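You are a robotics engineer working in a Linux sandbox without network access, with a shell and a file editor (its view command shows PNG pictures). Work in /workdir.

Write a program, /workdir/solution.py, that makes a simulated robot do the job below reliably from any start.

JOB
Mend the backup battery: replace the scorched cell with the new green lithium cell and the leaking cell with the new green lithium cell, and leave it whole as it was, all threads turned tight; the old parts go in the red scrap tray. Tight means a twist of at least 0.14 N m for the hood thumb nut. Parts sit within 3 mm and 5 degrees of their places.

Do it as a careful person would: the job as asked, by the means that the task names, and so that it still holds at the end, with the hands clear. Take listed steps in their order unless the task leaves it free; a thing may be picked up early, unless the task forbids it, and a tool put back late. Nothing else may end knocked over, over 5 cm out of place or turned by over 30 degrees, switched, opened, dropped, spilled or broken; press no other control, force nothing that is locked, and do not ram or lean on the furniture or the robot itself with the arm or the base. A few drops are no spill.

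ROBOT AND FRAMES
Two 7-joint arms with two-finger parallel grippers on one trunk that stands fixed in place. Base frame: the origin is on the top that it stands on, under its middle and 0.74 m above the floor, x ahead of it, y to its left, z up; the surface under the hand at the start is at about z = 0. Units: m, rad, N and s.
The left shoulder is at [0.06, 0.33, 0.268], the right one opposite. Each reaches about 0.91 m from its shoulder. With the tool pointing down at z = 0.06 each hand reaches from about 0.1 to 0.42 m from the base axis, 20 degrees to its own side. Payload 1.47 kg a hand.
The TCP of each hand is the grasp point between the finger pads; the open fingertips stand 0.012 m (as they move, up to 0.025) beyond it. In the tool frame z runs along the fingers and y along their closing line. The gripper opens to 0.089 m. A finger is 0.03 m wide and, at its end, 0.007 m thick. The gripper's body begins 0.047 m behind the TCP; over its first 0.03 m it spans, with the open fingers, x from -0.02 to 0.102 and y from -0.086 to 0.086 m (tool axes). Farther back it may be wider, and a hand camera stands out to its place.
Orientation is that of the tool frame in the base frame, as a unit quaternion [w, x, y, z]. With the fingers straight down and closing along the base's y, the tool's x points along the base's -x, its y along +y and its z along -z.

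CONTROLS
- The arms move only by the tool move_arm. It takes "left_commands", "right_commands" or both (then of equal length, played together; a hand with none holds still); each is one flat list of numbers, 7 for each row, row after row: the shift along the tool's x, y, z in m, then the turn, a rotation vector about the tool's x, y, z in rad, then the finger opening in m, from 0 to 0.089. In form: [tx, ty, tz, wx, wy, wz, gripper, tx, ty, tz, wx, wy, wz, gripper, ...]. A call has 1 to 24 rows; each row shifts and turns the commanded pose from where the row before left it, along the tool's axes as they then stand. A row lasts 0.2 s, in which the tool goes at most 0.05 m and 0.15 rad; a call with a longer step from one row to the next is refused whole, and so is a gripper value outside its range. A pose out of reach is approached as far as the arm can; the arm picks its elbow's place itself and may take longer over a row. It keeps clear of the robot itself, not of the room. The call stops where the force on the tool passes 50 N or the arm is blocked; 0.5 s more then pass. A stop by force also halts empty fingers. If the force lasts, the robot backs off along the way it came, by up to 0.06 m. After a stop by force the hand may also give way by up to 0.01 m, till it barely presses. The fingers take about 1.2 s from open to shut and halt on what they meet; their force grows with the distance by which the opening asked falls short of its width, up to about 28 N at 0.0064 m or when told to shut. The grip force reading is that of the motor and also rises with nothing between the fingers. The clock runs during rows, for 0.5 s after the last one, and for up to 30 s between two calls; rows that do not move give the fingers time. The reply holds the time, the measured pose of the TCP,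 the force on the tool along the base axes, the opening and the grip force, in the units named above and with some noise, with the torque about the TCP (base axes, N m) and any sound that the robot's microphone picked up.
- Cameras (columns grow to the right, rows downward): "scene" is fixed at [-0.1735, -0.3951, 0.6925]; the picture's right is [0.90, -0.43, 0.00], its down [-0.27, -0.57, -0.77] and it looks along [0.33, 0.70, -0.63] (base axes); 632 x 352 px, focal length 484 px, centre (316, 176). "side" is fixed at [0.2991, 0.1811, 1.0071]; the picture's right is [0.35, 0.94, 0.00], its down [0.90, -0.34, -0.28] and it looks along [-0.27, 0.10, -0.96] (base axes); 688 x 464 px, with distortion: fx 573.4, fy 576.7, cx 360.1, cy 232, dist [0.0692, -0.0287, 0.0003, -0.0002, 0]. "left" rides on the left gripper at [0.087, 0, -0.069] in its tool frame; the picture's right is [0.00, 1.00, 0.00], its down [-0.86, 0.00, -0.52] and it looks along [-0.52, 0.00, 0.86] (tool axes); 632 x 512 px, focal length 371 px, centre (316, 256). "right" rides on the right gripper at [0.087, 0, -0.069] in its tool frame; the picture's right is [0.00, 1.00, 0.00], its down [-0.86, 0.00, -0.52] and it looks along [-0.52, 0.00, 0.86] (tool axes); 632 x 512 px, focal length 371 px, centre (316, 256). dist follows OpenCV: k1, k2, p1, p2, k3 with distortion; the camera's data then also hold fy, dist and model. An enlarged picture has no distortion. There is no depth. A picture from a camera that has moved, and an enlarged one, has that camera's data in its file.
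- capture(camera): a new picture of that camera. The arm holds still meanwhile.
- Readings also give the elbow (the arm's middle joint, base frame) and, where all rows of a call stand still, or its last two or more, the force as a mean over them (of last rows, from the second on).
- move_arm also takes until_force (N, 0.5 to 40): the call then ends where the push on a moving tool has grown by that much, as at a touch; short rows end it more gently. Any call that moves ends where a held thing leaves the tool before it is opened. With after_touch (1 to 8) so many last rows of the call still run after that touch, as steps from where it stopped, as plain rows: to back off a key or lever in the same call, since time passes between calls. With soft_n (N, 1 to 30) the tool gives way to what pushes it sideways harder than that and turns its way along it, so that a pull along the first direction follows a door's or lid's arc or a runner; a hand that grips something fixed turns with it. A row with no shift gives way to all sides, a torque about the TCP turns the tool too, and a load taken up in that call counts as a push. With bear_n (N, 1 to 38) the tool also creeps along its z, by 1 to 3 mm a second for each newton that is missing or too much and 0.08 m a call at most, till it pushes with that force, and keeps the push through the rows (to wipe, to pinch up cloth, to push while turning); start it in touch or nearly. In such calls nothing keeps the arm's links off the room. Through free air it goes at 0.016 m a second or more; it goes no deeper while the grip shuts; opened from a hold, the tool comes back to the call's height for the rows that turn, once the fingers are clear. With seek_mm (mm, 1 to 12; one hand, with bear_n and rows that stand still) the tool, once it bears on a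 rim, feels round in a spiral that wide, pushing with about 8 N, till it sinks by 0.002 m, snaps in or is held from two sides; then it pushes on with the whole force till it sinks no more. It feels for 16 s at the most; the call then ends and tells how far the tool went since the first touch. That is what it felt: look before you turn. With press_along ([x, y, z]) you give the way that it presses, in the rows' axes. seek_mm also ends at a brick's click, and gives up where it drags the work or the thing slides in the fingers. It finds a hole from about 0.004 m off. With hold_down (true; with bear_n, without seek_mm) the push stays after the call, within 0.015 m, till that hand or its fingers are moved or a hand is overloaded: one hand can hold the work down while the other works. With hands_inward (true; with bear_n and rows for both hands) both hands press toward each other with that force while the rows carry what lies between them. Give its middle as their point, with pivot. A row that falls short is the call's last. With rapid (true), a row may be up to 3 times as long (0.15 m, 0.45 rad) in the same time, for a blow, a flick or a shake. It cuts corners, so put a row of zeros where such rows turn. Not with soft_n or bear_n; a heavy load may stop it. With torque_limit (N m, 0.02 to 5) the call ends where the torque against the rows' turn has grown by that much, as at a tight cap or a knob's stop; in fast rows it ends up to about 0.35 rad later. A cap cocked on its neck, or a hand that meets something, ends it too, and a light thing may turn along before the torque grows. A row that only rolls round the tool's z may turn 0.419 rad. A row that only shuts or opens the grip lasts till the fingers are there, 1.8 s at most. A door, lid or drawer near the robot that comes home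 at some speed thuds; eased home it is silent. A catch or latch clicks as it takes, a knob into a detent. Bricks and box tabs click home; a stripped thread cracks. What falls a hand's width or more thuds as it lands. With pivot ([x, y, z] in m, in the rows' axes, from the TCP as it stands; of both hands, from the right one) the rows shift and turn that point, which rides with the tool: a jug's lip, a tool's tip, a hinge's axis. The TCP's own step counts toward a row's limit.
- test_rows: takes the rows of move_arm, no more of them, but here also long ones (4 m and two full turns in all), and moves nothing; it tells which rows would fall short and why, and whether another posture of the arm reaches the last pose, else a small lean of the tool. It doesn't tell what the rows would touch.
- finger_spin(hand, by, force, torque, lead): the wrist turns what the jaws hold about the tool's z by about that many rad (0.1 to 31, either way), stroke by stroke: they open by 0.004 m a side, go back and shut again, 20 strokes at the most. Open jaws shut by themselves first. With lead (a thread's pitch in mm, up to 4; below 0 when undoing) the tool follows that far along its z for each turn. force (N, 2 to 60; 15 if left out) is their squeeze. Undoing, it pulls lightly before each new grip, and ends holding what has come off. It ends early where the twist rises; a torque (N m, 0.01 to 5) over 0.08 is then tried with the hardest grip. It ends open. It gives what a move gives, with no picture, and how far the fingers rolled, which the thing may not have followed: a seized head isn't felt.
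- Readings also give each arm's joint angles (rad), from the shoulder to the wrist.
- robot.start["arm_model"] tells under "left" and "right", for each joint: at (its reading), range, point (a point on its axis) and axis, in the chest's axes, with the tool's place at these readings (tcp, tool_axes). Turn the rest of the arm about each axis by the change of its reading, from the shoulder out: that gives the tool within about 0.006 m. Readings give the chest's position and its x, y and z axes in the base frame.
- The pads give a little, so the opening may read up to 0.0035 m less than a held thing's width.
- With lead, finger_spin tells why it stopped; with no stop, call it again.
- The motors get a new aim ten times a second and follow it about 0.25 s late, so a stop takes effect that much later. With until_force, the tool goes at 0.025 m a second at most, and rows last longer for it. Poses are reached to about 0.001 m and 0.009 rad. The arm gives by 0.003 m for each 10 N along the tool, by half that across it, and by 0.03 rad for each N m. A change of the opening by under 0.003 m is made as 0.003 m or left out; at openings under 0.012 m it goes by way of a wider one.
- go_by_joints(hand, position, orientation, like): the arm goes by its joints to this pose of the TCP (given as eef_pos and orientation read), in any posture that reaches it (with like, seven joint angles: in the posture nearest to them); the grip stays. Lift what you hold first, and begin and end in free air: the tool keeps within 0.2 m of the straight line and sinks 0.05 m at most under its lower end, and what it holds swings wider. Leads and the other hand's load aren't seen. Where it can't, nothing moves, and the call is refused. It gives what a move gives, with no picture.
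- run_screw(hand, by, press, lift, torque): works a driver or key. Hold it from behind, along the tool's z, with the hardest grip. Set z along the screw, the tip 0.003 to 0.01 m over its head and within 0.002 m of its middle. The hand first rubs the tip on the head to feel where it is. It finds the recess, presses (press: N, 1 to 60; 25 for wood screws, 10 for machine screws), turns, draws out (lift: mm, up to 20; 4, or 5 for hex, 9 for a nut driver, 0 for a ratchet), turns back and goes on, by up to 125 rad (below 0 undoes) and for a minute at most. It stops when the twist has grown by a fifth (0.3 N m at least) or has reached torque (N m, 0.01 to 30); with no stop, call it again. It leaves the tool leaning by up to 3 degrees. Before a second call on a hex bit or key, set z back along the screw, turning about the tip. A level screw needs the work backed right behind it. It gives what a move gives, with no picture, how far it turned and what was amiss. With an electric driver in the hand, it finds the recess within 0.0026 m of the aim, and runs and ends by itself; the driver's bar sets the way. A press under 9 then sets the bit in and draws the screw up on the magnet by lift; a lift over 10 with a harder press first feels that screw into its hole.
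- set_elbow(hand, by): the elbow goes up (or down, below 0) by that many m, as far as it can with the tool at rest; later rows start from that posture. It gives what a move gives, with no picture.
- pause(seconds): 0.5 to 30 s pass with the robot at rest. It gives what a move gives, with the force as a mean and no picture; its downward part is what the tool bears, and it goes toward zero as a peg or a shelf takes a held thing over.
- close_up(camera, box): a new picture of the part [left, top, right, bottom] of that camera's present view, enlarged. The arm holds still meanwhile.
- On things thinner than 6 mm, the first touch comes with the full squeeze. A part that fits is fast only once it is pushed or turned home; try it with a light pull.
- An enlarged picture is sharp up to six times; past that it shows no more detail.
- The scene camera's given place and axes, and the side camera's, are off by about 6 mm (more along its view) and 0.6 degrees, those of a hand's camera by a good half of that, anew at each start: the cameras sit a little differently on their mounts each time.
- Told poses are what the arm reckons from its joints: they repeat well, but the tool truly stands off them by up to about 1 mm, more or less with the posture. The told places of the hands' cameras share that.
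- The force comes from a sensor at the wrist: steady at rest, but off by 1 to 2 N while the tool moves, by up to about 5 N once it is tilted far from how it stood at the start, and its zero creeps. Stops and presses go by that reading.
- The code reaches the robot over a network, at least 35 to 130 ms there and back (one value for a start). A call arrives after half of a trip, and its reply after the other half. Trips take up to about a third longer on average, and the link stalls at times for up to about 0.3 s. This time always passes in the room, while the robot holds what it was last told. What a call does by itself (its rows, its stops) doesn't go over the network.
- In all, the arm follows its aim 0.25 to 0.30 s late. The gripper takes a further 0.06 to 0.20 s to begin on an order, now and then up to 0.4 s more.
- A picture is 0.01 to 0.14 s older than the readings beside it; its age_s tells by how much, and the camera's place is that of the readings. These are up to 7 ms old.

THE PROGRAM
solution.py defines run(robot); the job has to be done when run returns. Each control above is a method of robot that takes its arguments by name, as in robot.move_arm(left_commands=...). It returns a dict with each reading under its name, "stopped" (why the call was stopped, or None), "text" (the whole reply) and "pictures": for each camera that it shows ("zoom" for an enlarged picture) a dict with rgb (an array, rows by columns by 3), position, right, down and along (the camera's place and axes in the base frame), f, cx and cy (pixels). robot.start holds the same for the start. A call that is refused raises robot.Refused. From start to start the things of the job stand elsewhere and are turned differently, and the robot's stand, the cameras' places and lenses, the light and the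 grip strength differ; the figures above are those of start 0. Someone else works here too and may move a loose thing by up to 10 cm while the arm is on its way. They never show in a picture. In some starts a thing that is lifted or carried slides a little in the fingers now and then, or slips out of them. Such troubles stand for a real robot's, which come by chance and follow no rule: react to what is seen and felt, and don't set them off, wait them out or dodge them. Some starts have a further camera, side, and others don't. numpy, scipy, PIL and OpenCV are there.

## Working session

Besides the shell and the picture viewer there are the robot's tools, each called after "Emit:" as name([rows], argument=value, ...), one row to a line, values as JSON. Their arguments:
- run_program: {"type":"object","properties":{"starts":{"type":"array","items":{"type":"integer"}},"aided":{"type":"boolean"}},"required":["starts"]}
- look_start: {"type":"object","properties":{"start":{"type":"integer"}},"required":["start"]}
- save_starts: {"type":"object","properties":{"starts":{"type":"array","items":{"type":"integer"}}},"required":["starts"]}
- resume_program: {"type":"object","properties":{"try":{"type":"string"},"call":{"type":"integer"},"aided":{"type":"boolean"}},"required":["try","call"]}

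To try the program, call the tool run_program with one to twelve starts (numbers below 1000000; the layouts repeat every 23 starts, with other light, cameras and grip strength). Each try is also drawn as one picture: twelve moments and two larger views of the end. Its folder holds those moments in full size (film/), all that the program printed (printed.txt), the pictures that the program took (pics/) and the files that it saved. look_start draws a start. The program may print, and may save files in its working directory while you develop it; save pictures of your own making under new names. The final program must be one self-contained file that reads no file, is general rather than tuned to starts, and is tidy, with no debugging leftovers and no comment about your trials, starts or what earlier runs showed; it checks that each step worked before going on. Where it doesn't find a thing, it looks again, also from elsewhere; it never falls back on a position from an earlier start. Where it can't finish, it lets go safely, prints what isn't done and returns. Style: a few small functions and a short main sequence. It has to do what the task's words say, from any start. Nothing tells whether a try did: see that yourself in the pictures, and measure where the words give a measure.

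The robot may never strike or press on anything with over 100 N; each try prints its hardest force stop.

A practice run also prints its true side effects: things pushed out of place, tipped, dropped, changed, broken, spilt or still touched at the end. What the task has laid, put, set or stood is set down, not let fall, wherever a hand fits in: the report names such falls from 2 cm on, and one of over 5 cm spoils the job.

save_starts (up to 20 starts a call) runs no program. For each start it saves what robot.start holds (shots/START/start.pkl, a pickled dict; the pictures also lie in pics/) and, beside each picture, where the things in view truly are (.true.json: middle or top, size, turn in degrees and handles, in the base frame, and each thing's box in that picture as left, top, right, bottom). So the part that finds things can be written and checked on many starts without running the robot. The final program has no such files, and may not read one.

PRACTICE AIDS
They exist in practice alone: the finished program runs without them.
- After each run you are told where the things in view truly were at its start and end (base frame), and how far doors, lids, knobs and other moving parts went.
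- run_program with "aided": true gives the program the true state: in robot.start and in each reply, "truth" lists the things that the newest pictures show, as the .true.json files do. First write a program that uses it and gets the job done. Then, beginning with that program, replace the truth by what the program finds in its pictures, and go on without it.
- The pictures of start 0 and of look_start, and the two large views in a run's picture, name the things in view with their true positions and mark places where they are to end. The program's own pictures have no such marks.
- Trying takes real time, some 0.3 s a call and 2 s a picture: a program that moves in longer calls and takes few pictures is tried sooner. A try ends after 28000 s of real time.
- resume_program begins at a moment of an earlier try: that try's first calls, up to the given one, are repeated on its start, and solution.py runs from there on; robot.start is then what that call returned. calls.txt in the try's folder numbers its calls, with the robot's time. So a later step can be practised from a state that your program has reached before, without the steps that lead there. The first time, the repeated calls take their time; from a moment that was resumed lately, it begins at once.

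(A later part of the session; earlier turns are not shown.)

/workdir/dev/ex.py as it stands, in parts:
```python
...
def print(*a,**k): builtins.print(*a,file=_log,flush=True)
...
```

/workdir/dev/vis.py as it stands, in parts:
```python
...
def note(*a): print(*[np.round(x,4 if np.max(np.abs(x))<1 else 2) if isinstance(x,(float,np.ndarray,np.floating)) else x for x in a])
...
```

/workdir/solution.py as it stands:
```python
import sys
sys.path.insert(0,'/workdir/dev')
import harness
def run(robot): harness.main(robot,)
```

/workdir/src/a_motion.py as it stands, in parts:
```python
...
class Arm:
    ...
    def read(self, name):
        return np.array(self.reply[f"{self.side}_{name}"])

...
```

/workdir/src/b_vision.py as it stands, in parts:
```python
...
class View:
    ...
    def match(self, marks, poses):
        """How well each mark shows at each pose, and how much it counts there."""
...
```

```bash
cd /workdir; cat src/d_work.py
```

```text
SURVEY = [(0.25, 0.52, -70), (0.30, 0.28, -90), (0.28, 0.05, -110), (0.30, -0.15, -180), (0.40, 0.02, -180),
          (0.45, 0.26, -180), (0.36, 0.50, -180), (0.29, 0.36, -260), (0.28, 0.12, -270), (0.26, -0.12, -270)]
PAD, SPARE, EYE = 0.014, 0.016, np.array([0.087, 0, -0.069])
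# Grips of a lying cell: the hand's yaw against its plus end, the tilt, the distance from that end and an offset.
RAISING_GRIPS = [(0, -0.96, 0.025, 0), (np.pi, 0.44, 0.025, 0), (0, -0.84, 0.015, 0), (np.pi, 0.44, 0.013, 0)]
SIDE_GRIPS = list(itertools.product((0, np.pi), (0, 0.13, -0.13, 0.28, -0.28, 0.44, -0.5), np.arange(0.002, 0.065, 0.0075), [0]))
END_GRIPS = list(itertools.product((np.pi / 2, -np.pi / 2), (0, 0.14, -0.14, 0.28, -0.28), [0.0325], (0, 0.01, -0.01)))


def off_the_bench(part, pose, tool):
    tips = np.vstack(finger_boxes(part.span(inv(tool) @ pose)))
    return shift(z=max(0, 0.002 - apply(tool, tips)[:, 2].min())) @ tool


def lying_grasp(cell, pose, yaw, tilt, along, offset):
    tool = tool_pose(apply(pose, np.array([0, 0, -along])), np.arctan2(pose[1, 2], pose[0, 2]) + yaw, tilt)
    return off_the_bench(cell, pose, tool @ shift(offset, 0, -PAD))


def grasps(part, pose):
    """Tool poses that hold the part at that pose, the plainest first."""
    def strain(tool):
        off_middle, too_near = radius(tool[:3, 3], part.middle(pose)[:2]), max(0, 0.22 - radius(wrist(tool)))
        return tool[2, 2] + 5 * (off_middle + too_near) + 0.03 * awkwardness(tool)

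    if part.cell and pose[2, 2] < 0.7:
        raising, sides, ends = ([lying_grasp(part, pose, *grip) for grip in grips] for grips in (RAISING_GRIPS, SIDE_GRIPS, END_GRIPS))
        return raising + sorted(sides, key=strain) + sorted(ends, key=strain)
    frames = spins(pose, 12 if part.round and not (part.cell and part.mounted) else 2)
    edge = 0.006 if part.round else 0.02 * (part.kind == "battery")
    return [off_the_bench(part, pose, tool)
            for tilt, along in ((0, 0), (0, edge), (0, -edge), (0.26, 0), (0.52, 0), (0.52, edge), (-0.52, -edge))
            for tool in sorted((frame @ tool_pose((0, 0, part.hold), 0, tilt) @ shift(along, 0, -PAD) for frame in frames), key=awkwardness)]


class Worker:
    """The left arm with its camera, at work on the bench."""

    def __init__(self, robot):
        self.robot, self.arm, self.bench = robot, Arm(robot, "left"), Bench()
        self.held = self.grip = self.wood = self.free_force = None

    def load(self):
        return apply(self.grip, self.held.body) if self.held else np.zeros((0, 3))

    def hand(self):
        """Points on the hand, with the room that it needs to let go."""
        return hand_points(self.held.span(self.grip) + SPARE if self.held else self.arm.opening)

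    def lack(self, poses):
        """How much higher the hand and its load have to be to pass at each of these poses."""
        return np.maximum(0, self.bench.overlap(np.vstack([self.hand(), self.load()]), poses, 0.024, self.held) + 0.012)

    def has_room(self, poses, part, margin=0.004):
        """Whether the hand fits at each of these poses, where the fingers may be round that part."""
        return (awkwardness(poses) < MOST_ROLL) & (self.bench.overlap(self.hand(), poses, margin, part) <= 0)

    def path(self, goal, part=None):
        """A low and clear way to the goal, or None."""
        if not self.has_room(goal[None], part or self.held)[0]:
            return None
        level = route(self.arm.aim, goal, max(self.arm.aim[2, 3], goal[2, 3]))[:-1]
        poses = [shift(z=lift) @ pose for lift, pose in zip(maximum_filter1d(self.lack(level), 3), level)] + [goal]
        return poses if max(pose[2, 3] for pose in poses) < 0.45 and self.arm.reaches(poses) else None

    def follow(self, poses, **options):
        stop = self.arm.move(poses, **options)
        if self.held:
            self.bench.update(self.held, self.arm.pose() @ self.grip)
        if stop:
            raise Trouble(f"the arm stopped: {stop.split(';')[0]}")
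        if len(poses) > 1:
            self.arm.straighten()

    def rise(self, height):
        self.follow([shift(z=height) @ self.arm.aim], pace=0.01, until_force=12)

    def approach(self, goal, part=None):
        poses = self.path(goal, part)
        if poses is None:
            raise Trouble("there is no clear way down")
        self.follow(poses[:-1])

    def descend(self, goal, part=None):
        self.approach(goal, part)
        if radius(goal[:3, 3]) < 0.195 and goal[2, 3] < 0.1 and goal[2, 2] < -0.99:
            self.arm.swing_aside()
        self.follow([goal], pace=0.01, until_force=4)
        self.free_force = self.arm.felt()
        note("   arrived", to_step(inv(goal) @ self.arm.pose()) * 1000)

    def picture(self, *hidden):
        hidden = [apply(self.arm.pose(), points) for points in [*finger_boxes(self.arm.read("gripper_width")), *hidden] if len(points)]
        return self.robot.capture(camera="left")["pictures"]["left"], hidden

    def view(self, *hidden):
        picture, hidden = self.picture(*hidden)
        return View(picture, self.wood, hidden)

    def views_from(self, spots, count):
        views = []
        for spot in spots:
            poses = self.path(spot) if len(views) < count else None
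            if poses:
                self.follow(poses)
                views.append(self.view(self.load()))
        return views

    def hidden(self, part, spot):
        """The share of a part that the fingers and their load would hide from the camera there."""
        rays = [points - EYE for points in (apply(inv(spot) @ part.pose, self.bench.marks(part)[:, :3]),
                                            np.vstack([*finger_boxes(self.arm.read("gripper_width")), self.load()]))]
        sights, blocked = (ray / norm(ray, axis=1, keepdims=True) for ray in rays)
        return np.mean((sights @ blocked.T).max(1) > np.cos(0.035))

    def locate(self, part, goal):
        """Looks at a part from two low places beside the goal and refines its pose."""
        asides = (0.09, 0.13, 0.06) if self.held and not self.held.round else (0.05, 0.1, 0.01)
        level = [goal @ shift(y=side * aside) for aside in asides for side in (1, -1)]
        spots = [(shift(z=lift + more) @ spot, lift + more + 0.045 * (i // 2)) for more in (0, 0.06)
                 for i, (spot, lift) in enumerate(zip(level, np.maximum(0.04, self.lack(level))))]
        spots.sort(key=lambda spot: spot[1] + 0.25 * self.hidden(part, spot[0]))
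        views = self.views_from([spot for spot, _ in spots], 2)
        self.bench.check(part, views)
        return views

    def survey(self):
        """Looks over the whole bench; the first time it also calibrates the camera."""
        self.arm.fingers(WIDE)
        self.arm.unfold()
        pictures = []
        for x, y, yaw in SURVEY + rng.uniform(-1, 1, (len(SURVEY), 3)) * (0.015, 0.015, 10):
            poses = route(self.arm.aim, tool_pose((x, y, HIGH), np.radians(yaw)), max(HIGH, self.arm.aim[2, 3]))
            if self.arm.reaches(poses):
                self.follow(poses)
                pictures.append(self.picture())
        self.wood = wood_colour([picture for picture, _ in pictures])
        views = [View(picture, self.wood, hidden) for picture, hidden in pictures]
        if not View.calibrated:
            self.bench.take_stock(views, [self.bench.battery])
            nuts = sorted((nut.pose[:3, 3] for nut in self.bench.nuts), key=radius, reverse=True)
            views += self.views_from([tool_pose((*nut[:2], z), bearing(nut) - roll * np.pi / 2) for nut in nuts
                                      for z, roll in ((0.22, 3), (0.22, 2), (0.22, 1), (0.14, 1), (0.14, 2), (0.14, 3))], 6)
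            calibrate(views, nuts)
            self.bench.check(self.bench.battery, views[-3:])
        self.bench.take_stock(views, self.bench.parts)

    def choose(self, part, wanted=lambda tool: True):
        """The first grasp of a part that is in reach, with the fingers set for it; or None."""
        if part.pose is None:
            raise Trouble(f"the {part.kind} is not to be seen")
        for tool in grasps(part, part.pose):
            self.arm.opening = part.span(inv(tool) @ part.pose) + SPARE
            if wanted(tool) and self.path(tool, part):
                self.arm.fingers(self.arm.opening)
                return tool
        return None

    def shut_on(self, part):
        if not -0.004 < self.arm.fingers(0.0) - part.span(inv(self.arm.aim) @ part.pose) < 0.002:
            raise Trouble(f"the fingers missed the {part.kind}")

    def take(self, part):
        """Shuts the fingers, which centres the part between them, and lifts it clear."""
        self.shut_on(part)
        self.held, self.grip = part, inv(self.arm.pose()) @ part.pose
        if part.span(self.grip) == part.width:
            self.grip = self.grip @ turn(z=np.arctan(-self.grip[1, 0] / (self.grip[1, 1] or 1e-9)))
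        self.grip[1, 3] -= part.middle(self.grip)[1]
        if part.mounted:
            self.draw_out()
        else:
            self.rise(0.012)

    def draw_out(self):
        """Lifts the held part off the battery, unless it proves to be fast there."""
        part, low = self.held, self.arm.aim
        part.mounted = False
        self.rise(0.012 + part.entry)
        if (self.free_force - self.arm.felt())[2] > 2.5:
            self.follow([low], pace=0.002)
            self.held, part.mounted = None, True
            raise Trouble(f"the {part.kind} is fast on the battery")

    def reach(self, part, tool):
        """Brings the open fingers round a part and looks whether it is still there."""
        self.descend(tool, part)
        quality = fit(self.bench.marks(part), [self.view()], part.pose, part.spread(part.pose, 0.002, 0.001, 0.02))[1]
        note("   between", quality)
        if quality < 0.3:
            raise Trouble(f"the {part.kind} is not between the fingers")

    def pick(self, part, wanted=lambda tool: True):
        for act in (self.locate, self.reach):
            tool = self.choose(part, wanted)
            if tool is None:
                raise Trouble(f"the {part.kind} is out of reach")
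            act(part, tool)
        self.take(part)

    def check_grip(self):
        """Looks whether the held part has slid along or down in the fingers, and allows for it."""
        tool, views, marks = self.arm.pose(), [self.view()], self.bench.marks(self.held)
        fits = [fit(marks, views, tool @ self.grip, (along, 0.0008, down, 0, 0.01, 0.005), 1500)
                for along, down in ((0.0015, 0.0015), (0.01 + self.held.high[0] / 2, 0.0015), (0.0015, 0.02))]
        pose, quality = max(fits, key=lambda found: found[1])
        note("   grip", self.held.kind, fits[0][1], quality, tool[:3, :3].T @ (pose - tool @ self.grip)[:3, 3] * 1000)
        slid = quality > max(fits[0][1] + 0.05, 0.3)
        if slid:
            self.grip = inv(tool) @ pose
            note("   SLID")
        return slid

    def lower(self, z, force):
        """Goes straight down towards that height until a touch; returns how far above it the hand is."""
        stop = self.arm.move([shift(z=z - 0.01 - self.arm.aim[2, 3]) @ self.arm.aim], pace=0.002, until_force=force)
        if self.arm.read("gripper_width") < 0.008:
            raise Trouble(f"the {self.held.kind} has left the fingers")
        note("   lower", bool(stop), (self.arm.pose()[2, 3] - z) * 1000)
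        return self.arm.pose()[2, 3] - z

    def let_go(self):
        part, self.held = self.held, None
        self.arm.fingers(part.span(self.grip) + SPARE)
        self.rise(0.04)

    def put(self, goal, seated=False):
        """Lowers the held part to the goal, feeling its way into a seat, lets go and looks at it."""
        part, tool = self.held, goal @ inv(self.grip)
        self.descend(shift(z=0.006 + (part.entry if seated else 0.006)) @ tool)
        short = self.lower(tool[2, 3], 4)
        for feel in (False, True, False, True):
            if seated and short > 0.0045:
                if feel:
                    self.arm.send([np.zeros(6)] * 3, 1.0, bear_n=5, seek_mm=3, press_along=(-self.arm.aim[2, :3]).tolist())
                short = self.lower(tool[2, 3], 6)
        if short > (0.0045 if seated else 0.009):
            if seated:
                self.draw_out()
            raise Trouble(f"the {part.kind} does not go down")
        landed = goal.copy()
        landed[:2, 3] = (self.arm.pose() @ self.grip)[:2, 3]
        self.bench.update(part, landed)
        part.mounted = seated
        self.let_go()
        if seated:
            self.locate(part, tool)
        else:
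            self.bench.check(part, [self.view()])

    def options(self, goals, grips, margin):
        """Goals for the held part that are in reach with each of these grips; of the later ones few are tried."""
        goals = np.reshape(goals, (-1, 4, 4))
        for grip in grips:
            goals = goals[self.has_room(goals @ inv(grip), self.held, margin)]
        picks = {int(len(goals) ** power) - 1 for power in np.linspace(0, 1, 40)}
        return (goal for i, goal in enumerate(goals) if i in picks and all(self.path(goal @ inv(grip)) for grip in grips))

    def reachable(self, *choices, margin=0.004):
        """The first goal in reach, if need be from higher up. A choice holds goals, and grips that are to follow."""
        for _ in range(2):
            for goals, *later in choices:
                for goal in self.options(goals, [self.grip, *later], margin):
                    return goal
            self.arm.unfold()
        raise Trouble(f"there is no place for the {self.held.kind}")

    def park(self, wanted=lambda goal: True):
        """Sets the held part down on a free spot: upright, or else a cell so that it can be stood up next."""
        part = self.held
        self.check_grip()
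        choices = [[list(filter(wanted, self.bench.free_poses(part, part.upright, self.grip)))]]
        for grip, rest in itertools.product(RAISING_GRIPS[:2] * part.cell, spins(LYING, 2)):
            raising = inv(rest) @ lying_grasp(part, rest, *grip)
            goals = self.bench.free_poses(part, rest, self.grip)
            choices.append([[goal for goal in goals if radius(wrist(goal @ raising)) > 0.26], inv(raising)])
        goal = self.reachable(*choices, margin=0.012)
        self.approach(goal @ inv(self.grip))
        self.check_grip()
        self.put(goal)
```

```bash
cd /workdir; cat src/e_job.py; cat dev/harness.py dev/stub.sh dev/sub.py
```

```text
def stroke(worker, nut):
    """The widest clear stroke round a nut, as the tool's pose at its start and the angle to turn."""
    point, step = nut.pose[:3, 3] + (0, 0, nut.hold + PAD), np.pi / 12
    poses = {k: tool_pose(point, bearing(point) - k * step) for k in range(3, 22)}
    clear = {k for k, pose in poses.items() if worker.bench.overlap(worker.hand(), [pose], 0.008, nut)[0] <= 0}
    spans = [range(low, low + count + 1) for count in (12, 10, 8, 6, 4)
             for low in sorted(clear, key=lambda low: abs(low + count / 2 - 12))]
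    for span in filter(clear.issuperset, spans):
        way = worker.path(poses[span[0]], nut)
        if way and worker.arm.reaches(way + [poses[k] for k in span[2::2]]):
            return poses[span[0]], (len(span) - 1) * step
    raise Trouble("there is no room to turn the nut")


def reach_nut(worker, nut):
    """Brings the open fingers round a nut, at the start of a stroke; returns that pose and the stroke's angle."""
    worker.arm.fingers(nut.width + SPARE)
    worker.locate(nut, stroke(worker, nut)[0])
    start, angle = stroke(worker, nut)
    worker.reach(nut, start)
    return start, angle


def wind_to(worker, nut, start, angle):
    """Opens the fingers and rolls them to that angle of the stroke, at the nut's present height."""
    arm = worker.arm
    arm.fingers(nut.width + 0.01)
    roll(worker, wrist_roll(start) + angle - wrist_roll(arm.aim))
    goal = start @ turn(z=angle)
    goal[2, 3] = nut.pose[2, 3] + nut.hold + PAD
    worker.follow([goal])


def roll(worker, angle, **limit):
    """Rolls the wrist; tells whether the torque limit ended it."""
    count = int(abs(angle) / 0.4) + 1
    stop = worker.arm.send([np.r_[np.zeros(5), angle / count]] * count, **limit)
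    if stop and "torque grew" not in stop:
        raise Trouble(f"the wrist stopped: {stop}")
    return bool(stop)


def advance(nut, angle):
    """Follows the nut along its thread."""
    rise = np.clip(nut.seat[2, 3] - angle * PITCH / (2 * np.pi), NUT_TOP, NUT_TOP + THREAD) - nut.seat[2, 3]
    nut.seat, nut.pose = shift(z=rise) @ nut.seat, shift(z=rise) @ nut.pose


def unscrew(worker, nut):
    start, angle = reach_nut(worker, nut)
    turns = (NUT_TOP + THREAD - nut.seat[2, 3]) / PITCH + 1.2
    for _ in range(int(turns * 2 * np.pi / angle) + 1):
        wind_to(worker, nut, start, angle)
        worker.shut_on(nut)
        roll(worker, -angle)
        advance(nut, -angle)
    wind_to(worker, nut, start, angle / 2)
    worker.take(nut)


def pull_tight(worker, nut, start, angle, wanted):
    """Turns the nut on in small steps; tells whether two in a row met the wanted twist."""
    wind_to(worker, nut, start, 0)
    empty, twists = worker.arm.felt()[5], [0, 0]
    worker.shut_on(nut)
    while min(twists[-2:]) < wanted and 0.075 * (len(twists) - 2) < min(angle, 1.5):
        roll(worker, 0.075)
        twists.append(worker.arm.read("ft_torque")[2] - empty)
    note("   twists", np.array(twists[2:]))
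    return min(twists[-2:]) >= wanted


def tighten(worker, nut):
    start, angle = reach_nut(worker, nut)
    wanted, tight = 0.22, False
    for _ in range(int(10 * 2 * np.pi / angle)):
        wind_to(worker, nut, start, 0)
        worker.shut_on(nut)
        seated = roll(worker, angle, torque_limit=0.12)
        advance(nut, wrist_roll(worker.arm.aim) - wrist_roll(start))
        if seated:
            tight, wanted = pull_tight(worker, nut, start, angle, wanted), max(0.18, wanted - 0.01)
        if tight:
            break
    worker.arm.fingers(nut.width + SPARE)
    worker.rise(0.04)
    if not tight:
        raise Trouble("the nut does not get tight")
    nut.seat[2, 3] = NUT_TOP
    worker.locate(nut, start)
    if not worker.bench.seated(nut):
        raise Trouble("the nut is not down")


def stand_ready(worker, part):
    """Sees to it that a loose part stands upright where the hand can take it from straight above."""
    for _ in range(4):
        if part.mounted or worker.choose(part, lambda tool: tool[2, 2] < -0.999 and part.pose[2, 2] > 0.999) is not None:
            return
        worker.pick(part)
        worker.park()
    raise Trouble(f"the {part.kind} cannot be stood up")


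def stand_up_early(worker, cell):
    if worker.choose(cell) is not None:
        stand_ready(worker, cell)


def next_spare(worker):
    for cell in sorted(worker.bench.spares, key=lambda cell: cell.pose is None or cell.pose[2, 2] < 0.7):
        if cell.seat is None and worker.choose(cell) is not None:
            return cell
    raise Trouble("no new cell is within reach")


def take_off(worker, part):
    if part.kind == "nut" and part.mounted:
        make_room(worker)
        unscrew(worker, part)
    else:
        worker.pick(part)
    worker.park()


def mount(worker, part):
    battery = worker.bench.battery
    if part.mounted:
        worker.locate(part, grasps(part, part.pose)[0])
        if part.kind == "nut" or worker.bench.seated(part):
            return
    stand_ready(worker, part)
    worker.pick(part, lambda tool: part.round or worker.path(battery.pose @ part.seat @ inv(part.pose) @ tool, battery))
    seats = spins(part.seat, {"nut": 12, "new cell": 2}.get(part.kind, 1))
    goal = worker.reachable([sorted((battery.pose @ seat for seat in seats), key=lambda goal: awkwardness(goal @ inv(worker.grip)))])
    seat = inv(battery.pose) @ goal
    worker.locate(battery, goal @ inv(worker.grip))
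    if worker.check_grip() and part.round:
        raise Trouble(f"the {part.kind} has slid in the fingers")
    worker.put(battery.pose @ seat, seated=True)
    if not worker.bench.seated(part):
        raise Trouble(f"the {part.kind} is not in its seat")


def scrap(worker, cell):
    bench, tray = worker.bench, worker.bench.tray

    def scrapped():
        return cell.pose is not None and tray.covers(cell.middle(cell.pose) * (1, 1, 0.3))

    def place():
        heights = bench.heights(cell, 0.016)
        spots = apply(tray.pose, np.array([(0, 0.025, 0), (0, -0.025, 0), (0.02, 0, 0), (-0.02, 0, 0)]))
        goals = [goal for spot in sorted(spots, key=radius) if heights[bench.room.cells(spot)] < 0.01
                 for goal in spins(shift(*spot[:2], 0.004) @ cell.upright, 12)]
        return worker.reachable([sorted(goals, key=lambda goal: awkwardness(goal @ inv(worker.grip)) // 0.6)])

    if tray.pose is None:
        raise Trouble("the tray is not to be seen")
    if not scrapped():
        stand_ready(worker, cell)
        worker.pick(cell)
        worker.locate(tray, place() @ inv(worker.grip))
        worker.check_grip()
        worker.put(place())
        bench.check(cell, worker.locate(tray, worker.arm.aim))
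    if not scrapped():
        raise Trouble("the old cell is not in the tray")


def find_bad_cells(worker):
    """The scorched and the leaking cell: their rings are black and rust-coloured instead of white."""
    battery, cells = worker.bench.battery, worker.bench.cells
    worker.arm.fingers(WIDE)
    frames = sorted(spins(battery.pose, 2), key=awkwardness)
    views = worker.views_from([frame @ tool_pose((0.02, y, z), 0) for z in (0.18, 0.24) for frame in frames for y in (0.03, -0.03)], 2)
    worker.bench.check(battery, views)
    rings = [np.vstack([view.sample(apply(cell.pose, circle(0.0054)[:, :3])) for view in views]) for cell in cells]
    if max(np.isnan(ring).mean() for ring in rings) > 0.6:
        raise Trouble("not all cells are in view")
    red, yellow, light = np.nanmedian(rings, 1).T
    note("rings", red + yellow, light, np.isnan(rings).mean((1, 2)))
    rusty = red + yellow > 0.7
    order = [i for i in np.argsort(light) if not rusty[i]]
    if len(order) != 3 or light[order[1]] - light[order[0]] < 0.5:
        raise Trouble("the bad cells cannot be told from the good ones")
    return cells[order[0]], cells[rusty.argmax()]


def cramped(pose, margin):
    nuts = apply(pose, np.array([(-STUD, 0, 0), (STUD, 0, 0)]))
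    return radius(nuts).min() < 0.17 + margin or radius(nuts, MAST).min() < 0.125 + margin


def make_room(worker):
    """Moves the whole battery out a little if it stands too near the robot for the hand to turn the nuts."""
    bench, battery = worker.bench, worker.bench.battery
    if all(nut.mounted for nut in bench.nuts) and cramped(battery.pose, 0):
        worker.pick(battery)
        if bench.home is None:
            bench.home = battery.pose @ shift(z=-battery.pose[2, 3])
        worker.park(lambda goal: not cramped(goal, 0.015) and goal[:3, 0] @ bench.home[:3, 0] > 0.85)


def put_back(worker):
    battery, home = worker.bench.battery, worker.bench.home
    if home is not None and norm(battery.pose[:2, 3] - home[:2, 3]) > 0.015:
        worker.pick(battery, lambda tool: worker.path(home @ inv(battery.pose) @ tool, battery))
        worker.approach(home @ inv(worker.grip))
        worker.check_grip()
        worker.put(home)


def free_hand(worker):
    """Sets down what the hand still holds, and lifts the open fingers clear."""
    if worker.held and worker.arm.fingers(0.0) > 0.008:
        worker.bench.room.stamp(apply(worker.arm.pose(), worker.load()) * (1, 1, 0.5), worker.bench.room.heights)
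        worker.rise(0.035)
        worker.park()
    else:
        if worker.held:
            worker.held.lose()
        worker.held = None
        worker.arm.fingers(min(WIDE, worker.arm.read("gripper_width") + SPARE))
        worker.rise(0.04)


def attempt(worker, step, *things):
    """Does a step; after a mishap it takes stock and tries again."""
    what = " ".join([step.__name__.replace("_", " "), *(thing.kind for thing in things if isinstance(thing, Part))])
    for count in range(8):
        note("=====", what, count, tag=what)
        try:
            if count:
                free_hand(worker)
                worker.survey()
            return step(worker, *things)
        except Exception as trouble:
            print(f"{what}: {trouble}")
            note("TROUBLE", trouble, "" if isinstance(trouble, Trouble) else __import__("traceback").format_exc())
    raise Trouble(what)


def clear_right_arm(worker):
    arm = Arm(worker.robot, "right")
    arm.move([shift(z=0.36 - arm.aim[2, 3]) @ arm.aim, tool_pose((0.36, -0.2, 0.36), -0.6), tool_pose((0.32, -0.42, 0.36), -1.57)])


def mend(worker):
    bench = worker.bench
    clear_right_arm(worker)
    attempt(worker, Worker.survey)
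    for cell in bench.spares * 2:
        attempt(worker, stand_up_early, cell)
    for part in (*bench.nuts, bench.hood, bench.board):
        attempt(worker, take_off, part)
    for old in attempt(worker, find_bad_cells):
        attempt(worker, scrap, old)
        new = attempt(worker, next_spare)
        new.seat, old.seat = old.seat, None
        attempt(worker, mount, new)
    for part in (bench.board, bench.hood):
        attempt(worker, mount, part)
    for nut in bench.nuts:
        attempt(worker, mount, nut)
        attempt(worker, tighten, nut)
    attempt(worker, put_back)


def run(robot):
    worker = Worker(robot)
    try:
        mend(worker)
        print("The battery is mended.")
    except Trouble as trouble:
        print(f"Not done: '{trouble}' and the steps after it.")
        with contextlib.suppress(Trouble, robot.Refused):
            free_hand(worker)
        if worker.held:
            worker.arm.move([shift(z=-0.3) @ worker.arm.aim], pace=0.005, until_force=4)
            worker.arm.fingers(worker.held.span(worker.grip) + SPARE)
    worker.arm.move([shift(z=HIGH - worker.arm.aim[2, 3]) @ worker.arm.aim])
import time, pickle, numpy as np, builtins, os, glob, traceback, sys, shutil
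_log=open('log.txt','w')
def log(*a): builtins.print(*a,file=_log,flush=True)
def fmt(x):
    if isinstance(x,(float,np.floating)): return '%.3f'%x
    if isinstance(x,np.ndarray): return '['+' '.join(('%.4f' if np.max(np.abs(x))<0.7 else '%.2f')%v for v in x.ravel())+']'
    return str(x)
STATE={'tag':'','worker':None,'proxy':None}
def note(*a,tag=None):
    if tag: STATE['tag']=tag; a=(*a,'@%d'%STATE['proxy'].n)
    log(*[fmt(x) for x in a])
class Proxy:
    def __init__(s,robot,n=0):
        s.r=robot; s.start=robot.start; s.Refused=robot.Refused; s.n=n; s.t0=time.time(); s.last=robot.start; s.tests=0; s.why=''
        os.makedirs('data',exist_ok=True)
    def __getattr__(s,name):
        f=getattr(s.r,name)
        def g(**k):
            s.n+=1
            try: r=f(**k)
            except s.Refused as e:
                log('#%d'%s.n,name,'REFUSED',e); raise
            if name=='test_rows':
                if 'every row' not in r['text']: s.tests+=1; s.why=r['text'][:160].replace('\n',' ')
                return r
            if s.tests: log('   (%d tests failed; last: %s)'%(s.tests,s.why)); s.tests=0
            if name in('capture','close_up'):
                import cv2
                w=STATE['worker']; pic=dict(list(r['pictures'].values())[0]); pic['png']=cv2.imencode('.png',pic.pop('rgb'))[1]
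                st=dict(wood=w.wood,mount=STATE['View'].mount,held=w.held and w.bench.parts.index(w.held),grip=w.grip,parts=[(p.kind,p.pose,p.mounted,p.seat) for p in w.bench.parts]) if w else {}
                pickle.dump(dict(pic=pic,truth=r.get('truth'),tag=STATE['tag'],state=st,reply={a:b for a,b in s.last.items() if a not in('pictures','truth','text','arm_model')}),open('data/%04d.pkl'%s.n,'wb'))
                log('#%d'%s.n,name)
            else:
                h='right' if ('right_commands' in k or k.get('hand')=='right') else 'left'
                s.last=r
                known=('time_s','left_','right_','chest','stopped')
                extra=[l[:150] for l in r['text'].split('\n') if l and not l.startswith(known) and 'joints allow' not in l and 'head pan' not in l and name!='set_elbow']
                kk={a:b for a,b in k.items() if 'commands' not in a and a not in('like','orientation','hand','press_along')}
                n=len(k.get(h+'_commands',[]))//7
                log('#%d'%s.n,'%.0f/%.0f'%(r['time_s'],time.time()-s.t0),name[:4],h[0],n,kk or '','p',r[h+'_eef_pos'],'F',r[h+'_contact_force'],'Tz',r[h+'_ft_torque'][2],'w',r[h+'_gripper_width'],'J',[round(j,1) for j in r[h+'_joint angles']],('STOP '+r['stopped'][:70]) if r['stopped'] else '',*extra)
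            return r
        return g
def main(robot,patch=None,resume=None):
    """resume=(run dir name, call number): skips the attempts before that call."""
    src='\n'.join(open(f).read() for f in sorted(glob.glob('/workdir/src/*.py')))
    open('source.py','w').write(src)
    G={'note':note,'__name__':'job'}; exec(compile(src,'source.py','exec'),G)
    init=G['Worker'].__init__
    def grab(self,r): init(self,r); STATE['worker']=self
    G['Worker'].__init__=grab; STATE['View']=G['View']
    p=Proxy(robot,resume[1] if resume else 0); STATE['proxy']=p
    att=G['attempt']; count=[0]
    if resume: G['clear_right_arm']=lambda w:None
    def attempt(worker,step,*things):
        b=worker.bench; i=count[0]; count[0]+=1
        if resume:
            f='/workdir/runs/%s/data/after_%02d.pk'%(resume[0],i)
            if os.path.exists(f) and pickle.load(open(f,'rb'))['n']<=resume[1]:
                shutil.copy(f,'data/'); return restore(G,worker,f)
        res=att(worker,step,*things)
        pickle.dump(dict(n=p.n,res=[b.parts.index(q) for q in res] if isinstance(res,(list,tuple)) else (res and b.parts.index(res)),home=b.home,parts=[dict(vars(q)) for q in b.parts],heights=b.room and b.room.heights,wood=worker.wood,mount=G['View'].mount,aim=worker.arm.aim,opening=worker.arm.opening),open('data/after_%02d.pk'%i,'wb'))
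        return res
    G['attempt']=attempt
    if patch: patch(G)
    try: G['run'](p)
    except Exception:
        log(traceback.format_exc()); raise
def restore(G,worker,file):
    s=pickle.load(open(file,'rb')); b=worker.bench
    for q,d in zip(b.parts,s['parts']): q.pose,q.mounted,q.seat=d['pose'],d['mounted'],d['seat']
    b.home=s.get('home'); b.room=G['Room']([]); b.room.heights=s['heights']; worker.wood=s['wood']; G['View'].mount=s['mount']; G['View'].calibrated=True; worker.arm.opening=s['opening']
    return [b.parts[i] for i in s['res']] if isinstance(s['res'],list) else (s['res'] and b.parts[s['res']])
#!/bin/bash
# usage: stub.sh [run call]
if [ -n "$1" ]; then R="resume=('$1',$2)"; fi
cat > /workdir/solution.py <<F
import sys
sys.path.insert(0,'/workdir/dev')
import harness
def run(robot): harness.main(robot,$R)
F
def sub(f,a,b,c=1):
    f={'a':'a_motion','b':'b_vision','c':'c_room','d':'d_work','e':'e_job'}.get(f,f); f='/workdir/src/%s.py'%f
    s=open(f).read(); assert s.count(a)>=1,(f,a); open(f,'w').write(s.replace(a,b) if c==0 else s.replace(a,b,c))
def between(f,a,b,new):
    f={'a':'a_motion','b':'b_vision','c':'c_room','d':'d_work','e':'e_job'}.get(f,f); f='/workdir/src/%s.py'%f
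    s=open(f).read(); i=s.index(a); j=s.index(b,i+1) if b else len(s); open(f,'w').write(s[:i]+new+s[j:])
```

```bash
cd /workdir; cat > dev/header.txt <<'EOF'
"""Mends the backup battery with the left arm and its camera.

The bench is mapped and the parts are found by fitting their outlines and colours to the pictures.
The nuts, the hood and the board come off, the two bad cells go to the tray, the new ones go in,
and all is put together again. Each step checks its result; after a mishap the bench is looked over anew.
"""
EOF
cat > dev/build.py <<'EOF'
import glob,re,ast
src=open('/workdir/dev/header.txt').read()+''.join(open(f).read() for f in sorted(glob.glob('/workdir/src/*.py')))
src=''.join(l for l in src.splitlines(True) if not re.match(r'\s*note\(',l))
ast.parse(src); assert 'note(' not in src
open('/workdir/solution.py','w').write(src)
print(len(src.splitlines()),'lines; longest',max(map(len,src.splitlines())))
EOF
python3 dev/build.py; python3 -m pyflakes solution.py 2>&1 | head; ls runs | tail -8; cat dev/brief.sh dev/trouble.sh dev/vis.py dev/load.py; nproc; free -g | head -2; df -h /workdir | tail -1
```

```text
1198 lines; longest 143
python3.13: No module named pyflakes
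029_start6
029_start8
030_start16
030_start17
030_start19
030_start20
030_start5
030_start7
#!/bin/bash
grep -v -E '^#[0-9]+ ([0-9/]+ (move|set_)|capture)' "$1/log.txt" | cut -c1-${2:-150}
#!/bin/bash
# context of each trouble: RUN [lines before] [how many] [width]
grep -v -E '^#[0-9]+ (capture|[0-9/]+ set_)' /workdir/runs/$1/log.txt | sed 's/ J \[[^]]*\]//; s/stopped in row/row/; s/(left hand): //' | grep -m ${3:-99} -B ${2:-3} TROUBLE | cut -c1-${4:-170}
from load import *
def note(*a): print(*[np.round(x,4 if np.max(np.abs(x))<1 else 2) if isinstance(x,(float,np.ndarray,np.floating)) else x for x in a])
exec(source(),globals())
CAM=shift(0.087,0,-0.069); CAM[:3,:3]=np.array([[0,1,0],[-0.8557,0,-0.5175],[-0.5175,0,0.8557]]).T
def toolpose(d):
    if 'left_orientation' not in d.get('reply',{}):
        p=d['pic']; T=shift(*p['position']); T[:3,:3]=np.c_[p['right'],p['down'],p['along']]; return T@inv(CAM)
    w,x,y,z=d['reply']['left_orientation']
    return from_step(np.r_[d['reply']['left_eef_pos'],Rotation.from_quat([x,y,z,w]).as_rotvec()])
def mkview(d,wood):
    T=toolpose(d); v=View(d['pic'],wood,[apply(T,b) for b in finger_boxes(d.get('reply',{}).get('left_gripper_width',0.089))]); v.rgb=d['pic']['rgb']; return v
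def truth(S,name):
    o={}
    for d in S:
        for t in d['truth'] or []:
            if name in t['name'] and 'centre' in t: o[tuple(t['centre'])]=t
    return list(o.values())
def draw(v,items,size=None,scale=3):
    im=v.rgb.copy(); im[np.isnan(v.layers[0])]//=2; im[np.isnan(v.layers[0]),2]+=60
    im=cv2.resize(im,None,fx=scale,fy=scale,interpolation=cv2.INTER_CUBIC); allp=[]
    for marks,pose in items:
        val,w=v.match(marks,pose[None]); T=inv(v.told@View.mount)@pose
        p=apply(T,marks[:,:3]); a=np.cross(p,marks[:,3:6]@T[:3,:3].T); px=v.pixels(p+marks[:,9:10]*a/norm(a,axis=1,keepdims=True))
        for q,m,x,ww in zip(px,marks,val[0],w[0]):
            if ww>0.2:
                allp.append(q); c=((0,255,255) if x>0.4 else (255,0,255)) if m[10]<0 else ((0,0,255) if x>0.5 else (255,255,0))
                cv2.circle(im,tuple(((q+.5)*scale*16-8).astype(int)),24,c,-1,cv2.LINE_AA,4)
    if size:
        c=(np.mean(allp,0)*scale if allp else np.array([316,256])*scale)
        im=cv2.getRectSubPix(im,size,tuple(map(float,c)))
    return im
def save(ims,cols,f='/tmp/m.png'):
    while len(ims)%cols: ims.append(ims[0]*0)
    cv2.imwrite(f,np.vstack([np.hstack(ims[i:i+cols]) for i in range(0,len(ims),cols)])[...,::-1])
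def bench_of(run,i):
    s=pickle.load(open(f'/workdir/runs/{run}/data/after_{i:02d}.pk','rb')); b=Bench()
    for q,d in zip(b.parts,s['parts']): q.pose,q.mounted,q.seat=d['pose'],d['mounted'],d['seat']
    b.room=Room([]); b.room.heights=s['heights']; View.mount=s['mount']; return b,s
def mapim(b,k=2):
    h=b.heights(None); im=cv2.applyColorMap(np.uint8(np.sqrt((h/0.3).clip(0,1))*255),cv2.COLORMAP_TURBO)[...,::-1].copy(); im[h==0]=235
    im=cv2.resize(im[::-1,::-1],None,fx=k,fy=k,interpolation=cv2.INTER_NEAREST)
    def px(x,y): return (int((h.shape[1]-(y-Room.CORNER[1])/Room.STEP)*k),int((h.shape[0]-(x-Room.CORNER[0])/Room.STEP)*k))
    for r in (0.2,0.4): cv2.circle(im,px(*SHOULDER),int(r/Room.STEP*k),(0,0,0),1)
    for x in np.arange(0,0.7,0.1):
        for y in np.arange(-0.4,0.7,0.1): cv2.circle(im,px(x,y),2,(0,0,0) if abs(x)+abs(y)>0.01 else (255,0,255),-1)
    return im
def state_view(d):
    st=d['state']; View.mount=st['mount']; b=Bench()
    for q,(k,p,m,s) in zip(b.parts,st['parts']): q.pose,q.mounted,q.seat=p,m,s
    return mkview(d,WOOD if st['wood'] is None else st['wood']),b
import pickle,glob,sys,numpy as np,cv2,json
def shot(f):
    d=pickle.load(open(f,'rb')); d['file']=f; d['n']=int(f[-8:-4])
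    if 'png' in d['pic']: d['pic']['rgb']=cv2.imdecode(d['pic']['png'],1)
    return d
def shots(run,lo=0,hi=99999):
    return [shot(f) for f in sorted(glob.glob(f'/workdir/runs/{run}/data/*.pkl')) if lo<=int(f[-8:-4])<=hi]
def source(*names):
    return '\n'.join(open(f).read() for f in sorted(glob.glob('/workdir/src/*.py')) if not names or f.split('/')[-1][0] in names)
def pic(path):
    p=json.load(open(path+'.json')); p={k:(np.array(v) if isinstance(v,list) else v) for k,v in p.items()}
    p['rgb']=cv2.imread(path+'.png')[...,::-1].copy(); return p
2
               total        used        free      shared  buff/cache   available
Mem:               3           0           3           0           0           3
/dev/vda        252G  6.6G   75G   9% /
```

Emit:
run_program(starts=[44,47,49,53], aided=false)

```text
start 44: the program ran to its end; ended at 1154 s after 963 calls; force stops 0; side effects: none; picture: runs/031_start44/film.png
truly, at the start (base frame, m): backup battery base middle [0.111, 0.162, 0.054], turned -81.0 degrees; green lithium cell middle [0.104, 0.207, 0.043], turned -81.0 degrees; green lithium cell middle [0.226, 0.397, 0.033], turned 171.0 degrees; green lithium cell middle [0.113, 0.147, 0.043], turned -81.0 degrees; green lithium cell middle [0.227, 0.279, 0.033], turned 66.0 degrees; red contact board middle [0.111, 0.162, 0.083], turned -81.0 degrees; grey battery hood middle [0.111, 0.162, 0.082], turned -81.0 degrees; hood thumb nut middle [0.1, 0.235, 0.1], turned -81.0 degrees; hood thumb nut middle [0.122, 0.089, 0.1], turned -81.0 degrees; scorched cell middle [0.109, 0.177, 0.043], turned -81.0 degrees; leaking cell middle [0.118, 0.118, 0.043], turned -81.0 degrees; red scrap tray top [0.221, -0.12, 0.004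], turned 152.0 degrees; battery leaflet middle [0.448, 0.078, 0.133], turned -85.0 degrees; blue cloth middle [0.43, 0.425, 0.022], its own corners [[0.35, 0.465, 0.009], [0.375, 0.435, 0.001], [0.477, 0.326, 0.001], [0.423, 0.507, 0.006]], 21% lying open; six pole terminal middle [0.188, 0.202, 0.011], turned -92.0 degrees; red scrap tray middle [0.221, -0.12, 0.014], turned -28.0 degrees
truly, at the end (base frame, m): backup battery base middle [0.109, 0.162, 0.054], turned -81.0 degrees; green lithium cell middle [0.102, 0.206, 0.043], turned -81.0 degrees; green lithium cell middle [0.116, 0.117, 0.043], turned 79.0 degrees; green lithium cell middle [0.111, 0.147, 0.043], turned -81.0 degrees; green lithium cell middle [0.107, 0.176, 0.043], turned 10.0 degrees; red contact board middle [0.109, 0.161, 0.083], turned -81.0 degrees; grey battery hood middle [0.109, 0.162, 0.082], turned -81.0 degrees; hood thumb nut middle [0.098, 0.235, 0.1], turned 111.0 degrees; hood thumb nut middle [0.12, 0.089, 0.1], turned 81.0 degrees; scorched cell middle [0.233, -0.098, 0.037], turned -90.0 degrees; leaking cell middle [0.238, -0.128, 0.037], turned -90.0 degrees; red scrap tray top [0.221, -0.12, 0.004], turned 152.0 degrees; six pole terminal middle [0.188, 0.202, 0.011], turned -92.0 degrees; folded teal t-shirt middle [0.293, -0.511, 0.031], turned -89.0 degrees; folded teal t-shirt middle [0.302, -0.506, 0.01], turned -91.0 degrees; relay box middle [0.228, -0.298, 0.013], turned -90.0 degrees
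The battery is mended.

start 47: the program ran to its end; ended at 104 s after 224 calls; force stops 0; side effects: none; picture: runs/031_start47/film.png
truly, at the start (base frame, m): backup battery base middle [0.28, 0.077, 0.054], turned -66.0 degrees; green lithium cell middle [0.261, 0.118, 0.043], turned -66.0 degrees; green lithium cell middle [0.235, 0.388, 0.033], turned -23.0 degrees; green lithium cell middle [0.286, 0.064, 0.043], turned -66.0 degrees; green lithium cell middle [0.182, 0.297, 0.039], turned -64.0 degrees; red contact board middle [0.28, 0.077, 0.083], turned -66.0 degrees; grey battery hood middle [0.28, 0.077, 0.082], turned -66.0 degrees; hood thumb nut middle [0.249, 0.145, 0.1], turned -66.0 degrees; hood thumb nut middle [0.31, 0.01, 0.1], turned -66.0 degrees; scorched cell middle [0.274, 0.091, 0.043], turned -66.0 degrees; leaking cell middle [0.298, 0.036, 0.043], turned -66.0 degrees; red scrap tray top [0.264, -0.127, 0.004], turned 97.0 degrees; battery leaflet middle [0.493, 0.104, 0.133], turned -89.0 degrees; blue cloth middle [0.431, 0.425, 0.022], its own corners [[0.35, 0.464, 0.009], [0.375, 0.434, 0.001], [0.477, 0.326, 0.001], [0.423, 0.507, 0.006]], 21% lying open; teal t-shirt middle [0.479, -0.283, 0.035], its own corners (two of the hem, then the upper outer ends) [[0.56, -0.288, 0.002], [0.484, -0.306, 0.001], [0.463, -0.185, 0.001], [0.54, -0.356, 0.003]], the middle of its top edge [0.387, -0.231, 0.002], 17% lying open; new cell holder middle [0.171, 0.319, 0.01], turned -64.0 degrees
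truly, at the end (base frame, m): backup battery base middle [0.28, 0.077, 0.054], turned -66.0 degrees; green lithium cell middle [0.261, 0.118, 0.043], turned -66.0 degrees; green lithium cell middle [0.235, 0.388, 0.033], turned -23.0 degrees; green lithium cell middle [0.286, 0.064, 0.043], turned -66.0 degrees; green lithium cell middle [0.182, 0.297, 0.039], turned -64.0 degrees; red contact board middle [0.28, 0.077, 0.083], turned -66.0 degrees; grey battery hood middle [0.28, 0.077, 0.082], turned -66.0 degrees; hood thumb nut middle [0.249, 0.145, 0.1], turned -66.0 degrees; hood thumb nut middle [0.31, 0.01, 0.1], turned -66.0 degrees; scorched cell middle [0.274, 0.091, 0.043], turned -66.0 degrees; leaking cell middle [0.298, 0.036, 0.043], turned -66.0 degrees; red scrap tray top [0.264, -0.127, 0.004], turned 97.0 degrees; battery leaflet middle [0.493, 0.104, 0.133], turned -89.0 degrees; folded teal t-shirt middle [0.293, -0.511, 0.031], turned -89.0 degrees; folded teal t-shirt middle [0.301, -0.506, 0.01], turned -91.0 degrees; red scrap tray middle [0.264, -0.127, 0.014], turned -83.0 degrees
survey: the views of the battery do not agree
survey: the views of the battery do not agree
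survey: the views of the battery do not agree
survey: the views of the battery do not agree
survey: the views of the battery do not agree
survey: the views of the battery do not agree
survey: the views of the battery do not agree
survey: the views of the battery do not agree
Not done: 'survey' and the steps after it.

start 49: the program ran to its end; ended at 1772 s after 1448 calls; force stops 0; side effects: none; picture: runs/031_start49/film.png
truly, at the start (base frame, m): backup battery base middle [0.317, 0.258, 0.054], turned -94.0 degrees; green lithium cell middle [0.321, 0.303, 0.043], turned -94.0 degrees; green lithium cell middle [0.186, 0.469, 0.039], turned -100.0 degrees; green lithium cell middle [0.316, 0.243, 0.043], turned -94.0 degrees; green lithium cell middle [0.234, 0.374, 0.033], turned -132.0 degrees; red contact board middle [0.317, 0.258, 0.083], turned -94.0 degrees; grey battery hood middle [0.317, 0.258, 0.082], turned -94.0 degrees; hood thumb nut middle [0.323, 0.332, 0.1], turned -94.0 degrees; hood thumb nut middle [0.312, 0.184, 0.1], turned -94.0 degrees; scorched cell middle [0.319, 0.273, 0.043], turned -94.0 degrees; leaking cell middle [0.314, 0.213, 0.043], turned -94.0 degrees; red scrap tray top [0.247, 0.013, 0.004], turned 128.0 degrees; battery leaflet middle [0.48, 0.21, 0.133], turned -89.0 degrees; blue cloth middle [0.43, 0.525, 0.022], its own corners [[0.35, 0.564, 0.009], [0.375, 0.535, 0.001], [0.477, 0.426, 0.001], [0.423, 0.607, 0.006]], 21% lying open; red scrap tray middle [0.247, 0.013, 0.014], turned -52.0 degrees; teal t-shirt middle [0.479, -0.183, 0.035], its own corners (two of the hem, then the upper outer ends) [[0.56, -0.187, 0.002], [0.484, -0.206, 0.001], [0.463, -0.084, 0.001], [0.54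, -0.256, 0.003]], the middle of its top edge [0.387, -0.13, 0.002], 17% lying open
truly, at the end (base frame, m): backup battery base middle [0.318, 0.262, 0.054], turned -93.0 degrees; green lithium cell middle [0.32, 0.307, 0.043], turned -93.0 degrees; green lithium cell middle [0.315, 0.217, 0.043], turned 103.0 degrees; green lithium cell middle [0.317, 0.247, 0.043], turned -93.0 degrees; green lithium cell middle [0.319, 0.277, 0.043], turned 107.0 degrees; red contact board middle [0.317, 0.262, 0.083], turned -93.0 degrees; grey battery hood middle [0.317, 0.262, 0.082], turned -93.0 degrees; hood thumb nut middle [0.321, 0.336, 0.1], turned -78.0 degrees; hood thumb nut middle [0.21, 0.134, 0.01], turned -63.0 degrees; scorched cell middle [0.235, 0.029, 0.037], turned -90.0 degrees; leaking cell middle [0.229, -0.001, 0.037], turned -90.0 degrees; red scrap tray top [0.247, 0.013, 0.004], turned 128.0 degrees; folded teal t-shirt middle [0.293, -0.411, 0.031], turned -89.0 degrees; folded teal t-shirt middle [0.301, -0.406, 0.01], turned -91.0 degrees; red scrap tray middle [0.247, 0.013, 0.014], turned -52.0 degrees; six pole terminal middle [0.188, 0.302, 0.011], turned -92.0 degrees
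mount nut: the arm stopped: stopped in row 4 (left hand): the held thing left the tool
mount nut: the nut has slid in the fingers
mount nut: the nut has slid in the fingers
mount nut: the nut has slid in the fingers
mount nut: the nut has slid in the fingers
mount nut: the fingers missed the nut
mount nut: the fingers missed the nut
mount nut: the fingers missed the nut
Not done: 'mount nut' and the steps after it.

start 53: the program ran to its end; ended at 588 s after 419 calls; force stops 0; side effects: none; picture: runs/031_start53/film.png
truly, at the start (base frame, m): backup battery base middle [0.313, 0.306, 0.054], turned -95.0 degrees; green lithium cell middle [0.317, 0.351, 0.043], turned -95.0 degrees; green lithium cell middle [0.259, 0.429, 0.009], turned 127.0 degrees; green lithium cell middle [0.312, 0.291, 0.043], turned -95.0 degrees; green lithium cell middle [0.139, 0.492, 0.033], turned 23.0 degrees; red contact board middle [0.313, 0.306, 0.083], turned -95.0 degrees; grey battery hood middle [0.313, 0.306, 0.082], turned -95.0 degrees; hood thumb nut middle [0.319, 0.379, 0.1], turned -95.0 degrees; hood thumb nut middle [0.307, 0.232, 0.1], turned -95.0 degrees; scorched cell middle [0.314, 0.321, 0.043], turned -95.0 degrees; leaking cell middle [0.309, 0.261, 0.043], turned -95.0 degrees; red scrap tray top [0.247, 0.032, 0.004], turned -19.0 degrees; battery leaflet middle [0.5, 0.192, 0.133], turned -94.0 degrees; teal t-shirt middle [0.479, -0.183, 0.035], its own corners (two of the hem, then the upper outer ends) [[0.56, -0.188, 0.002], [0.484, -0.206, 0.001], [0.463, -0.085, 0.001], [0.54, -0.256, 0.003]], the middle of its top edge [0.387, -0.131, 0.002], 17% lying open; blue cloth middle [0.431, 0.525, 0.022], its own corners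 [[0.35, 0.564, 0.009], [0.375, 0.534, 0.001], [0.477, 0.426, 0.001], [0.423, 0.607, 0.006]], 21% lying open; red scrap tray middle [0.247, 0.032, 0.014], turned 161.0 degrees
truly, at the end (base frame, m): backup battery base middle [0.313, 0.306, 0.054], turned -95.0 degrees; green lithium cell middle [0.317, 0.351, 0.043], turned -95.0 degrees; green lithium cell middle [0.259, 0.429, 0.009], turned 127.0 degrees; green lithium cell middle [0.312, 0.291, 0.043], turned -95.0 degrees; green lithium cell middle [0.139, 0.492, 0.033], turned 23.0 degrees; red contact board middle [0.313, 0.306, 0.083], turned -95.0 degrees; grey battery hood middle [0.313, 0.306, 0.082], turned -95.0 degrees; hood thumb nut middle [0.319, 0.379, 0.1], turned -95.0 degrees; hood thumb nut middle [0.307, 0.232, 0.1], turned -95.0 degrees; scorched cell middle [0.314, 0.321, 0.043], turned -95.0 degrees; leaking cell middle [0.309, 0.261, 0.043], turned -95.0 degrees; red scrap tray top [0.247, 0.032, 0.004], turned -19.0 degrees; folded teal t-shirt middle [0.293, -0.411, 0.031], turned -89.0 degrees; blue cloth middle [0.431, 0.525, 0.022], its own corners [[0.35, 0.564, 0.009], [0.375, 0.534, 0.001], [0.477, 0.426, 0.001], [0.423, 0.607, 0.006]], 21% lying open; folded teal t-shirt middle [0.301, -0.406, 0.01], turned -91.0 degrees; new cell holder middle [0.198, 0.42, 0.01], turned -92.0 degrees
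stand up early new cell: the new cell is out of reach
stand up early new cell: the new cell is out of reach
stand up early new cell: the new cell is out of reach
stand up early new cell: the new cell is out of reach
stand up early new cell: the new cell is out of reach
stand up early new cell: the new cell is out of reach
stand up early new cell: the new cell is out of reach
stand up early new cell: the new cell is out of reach
Not done: 'stand up early new cell' and the steps after it.
```

```bash
cd /workdir; ls runs/031_start47 runs/031_start47/pics | head -40; head -c 1500 runs/031_start47/calls.txt; cat runs/031_start47/pics/$(ls runs/031_start47/pics | grep json | sed -n 6p)
```

```text
runs/031_start47:
calls.txt
film
film.png
pics
printed.txt
solution.py

runs/031_start47/pics:
000_left.json
000_left.png
000_right.json
000_right.png
000_scene.json
000_scene.png
000_side.json
000_side.png
008_left.json
008_left.png
013_left.json
013_left.png
040_left.json
040_left.png
044_left.json
044_left.png
071_left.json
071_left.png
076_left.json
076_left.png
102_left.json
102_left.png
128_left.json
128_left.png
133_left.json
133_left.png
159_left.json
159_left.png
185_left.json
185_left.png
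189_left.json
1 3.6 s move_arm
2 4.4 s move_arm
3 5.2 s move_arm
4 5.2 s test_rows
5 5.3 s test_rows
6 8.6 s move_arm
7 8.7 s capture
8 8.8 s test_rows
9 11.7 s move_arm
10 12.6 s set_elbow
11 12.6 s capture
12 12.7 s test_rows
13 12.8 s test_rows
14 12.8 s test_rows
15 12.8 s test_rows
16 12.9 s test_rows
17 12.9 s test_rows
18 13.0 s test_rows
19 15.9 s test_rows
20 15.9 s test_rows
21 16.0 s test_rows
22 16.1 s test_rows
23 16.1 s test_rows
24 16.2 s test_rows
25 16.2 s test_rows
26 16.3 s test_rows
27 16.4 s test_rows
28 16.4 s test_rows
29 17.7 s move_arm
30 19.9 s move_arm
31 20.7 s move_arm
32 21.4 s move_arm
33 21.5 s test_rows
34 21.5 s test_rows
35 24.5 s move_arm
36 24.6 s capture
37 24.6 s test_rows
38 27.6 s move_arm
39 28.7 s set_elbow
40 28.7 s capture
41 28.8 s test_rows
42 28.8 s test_rows
43 28.9 s test_rows
44 28.9 s test_rows
45 29.0 s test_rows
46 29.0 s test_rows
47 29.1 s test_rows
48 29.9 s test_rows
49 30.0 s test_rows
50 30.0 s test_rows
51 30.1 s test_rows
52 30.2 s test_rows
53 30.2 s test_rows
54 30.3 s test_rows
55 30.3 s test_rows
56 30.4 s test_rows
57 30.5 s test_rows
58 31.8 s move_arm
59 34.0 s move_arm
60 34.8 s move_arm
61 35.5 s move_arm
62 35.6 s test_rows
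63 35.6 s test_rows
64 37.6 s move_arm
65 37.7 s capture
66 37.7 s test_rows
67 40.7 s move_arm
68 41.6 s set_elbow
69 41.6 s capture
70 41.7 s test_rows
71 41.8 s test_rows
72 41.8 s test_rows
73 41.8 s test_rows
74 41.9 s test_rows
75 41.9 s test_rows
76 42.0 s test_rows
77 42.8 s test_rows
78 42.{"position": [0.3132, 0.1387, 0.4106], "right": [0.9442, -0.3292, -0.0047], "down": [-0.2793, -0.8087, 0.5177], "along": [-0.1742, -0.4875, -0.8556], "f": 371.3, "cx": 316.0, "cy": 256.0, "age_s": 0.02}
```

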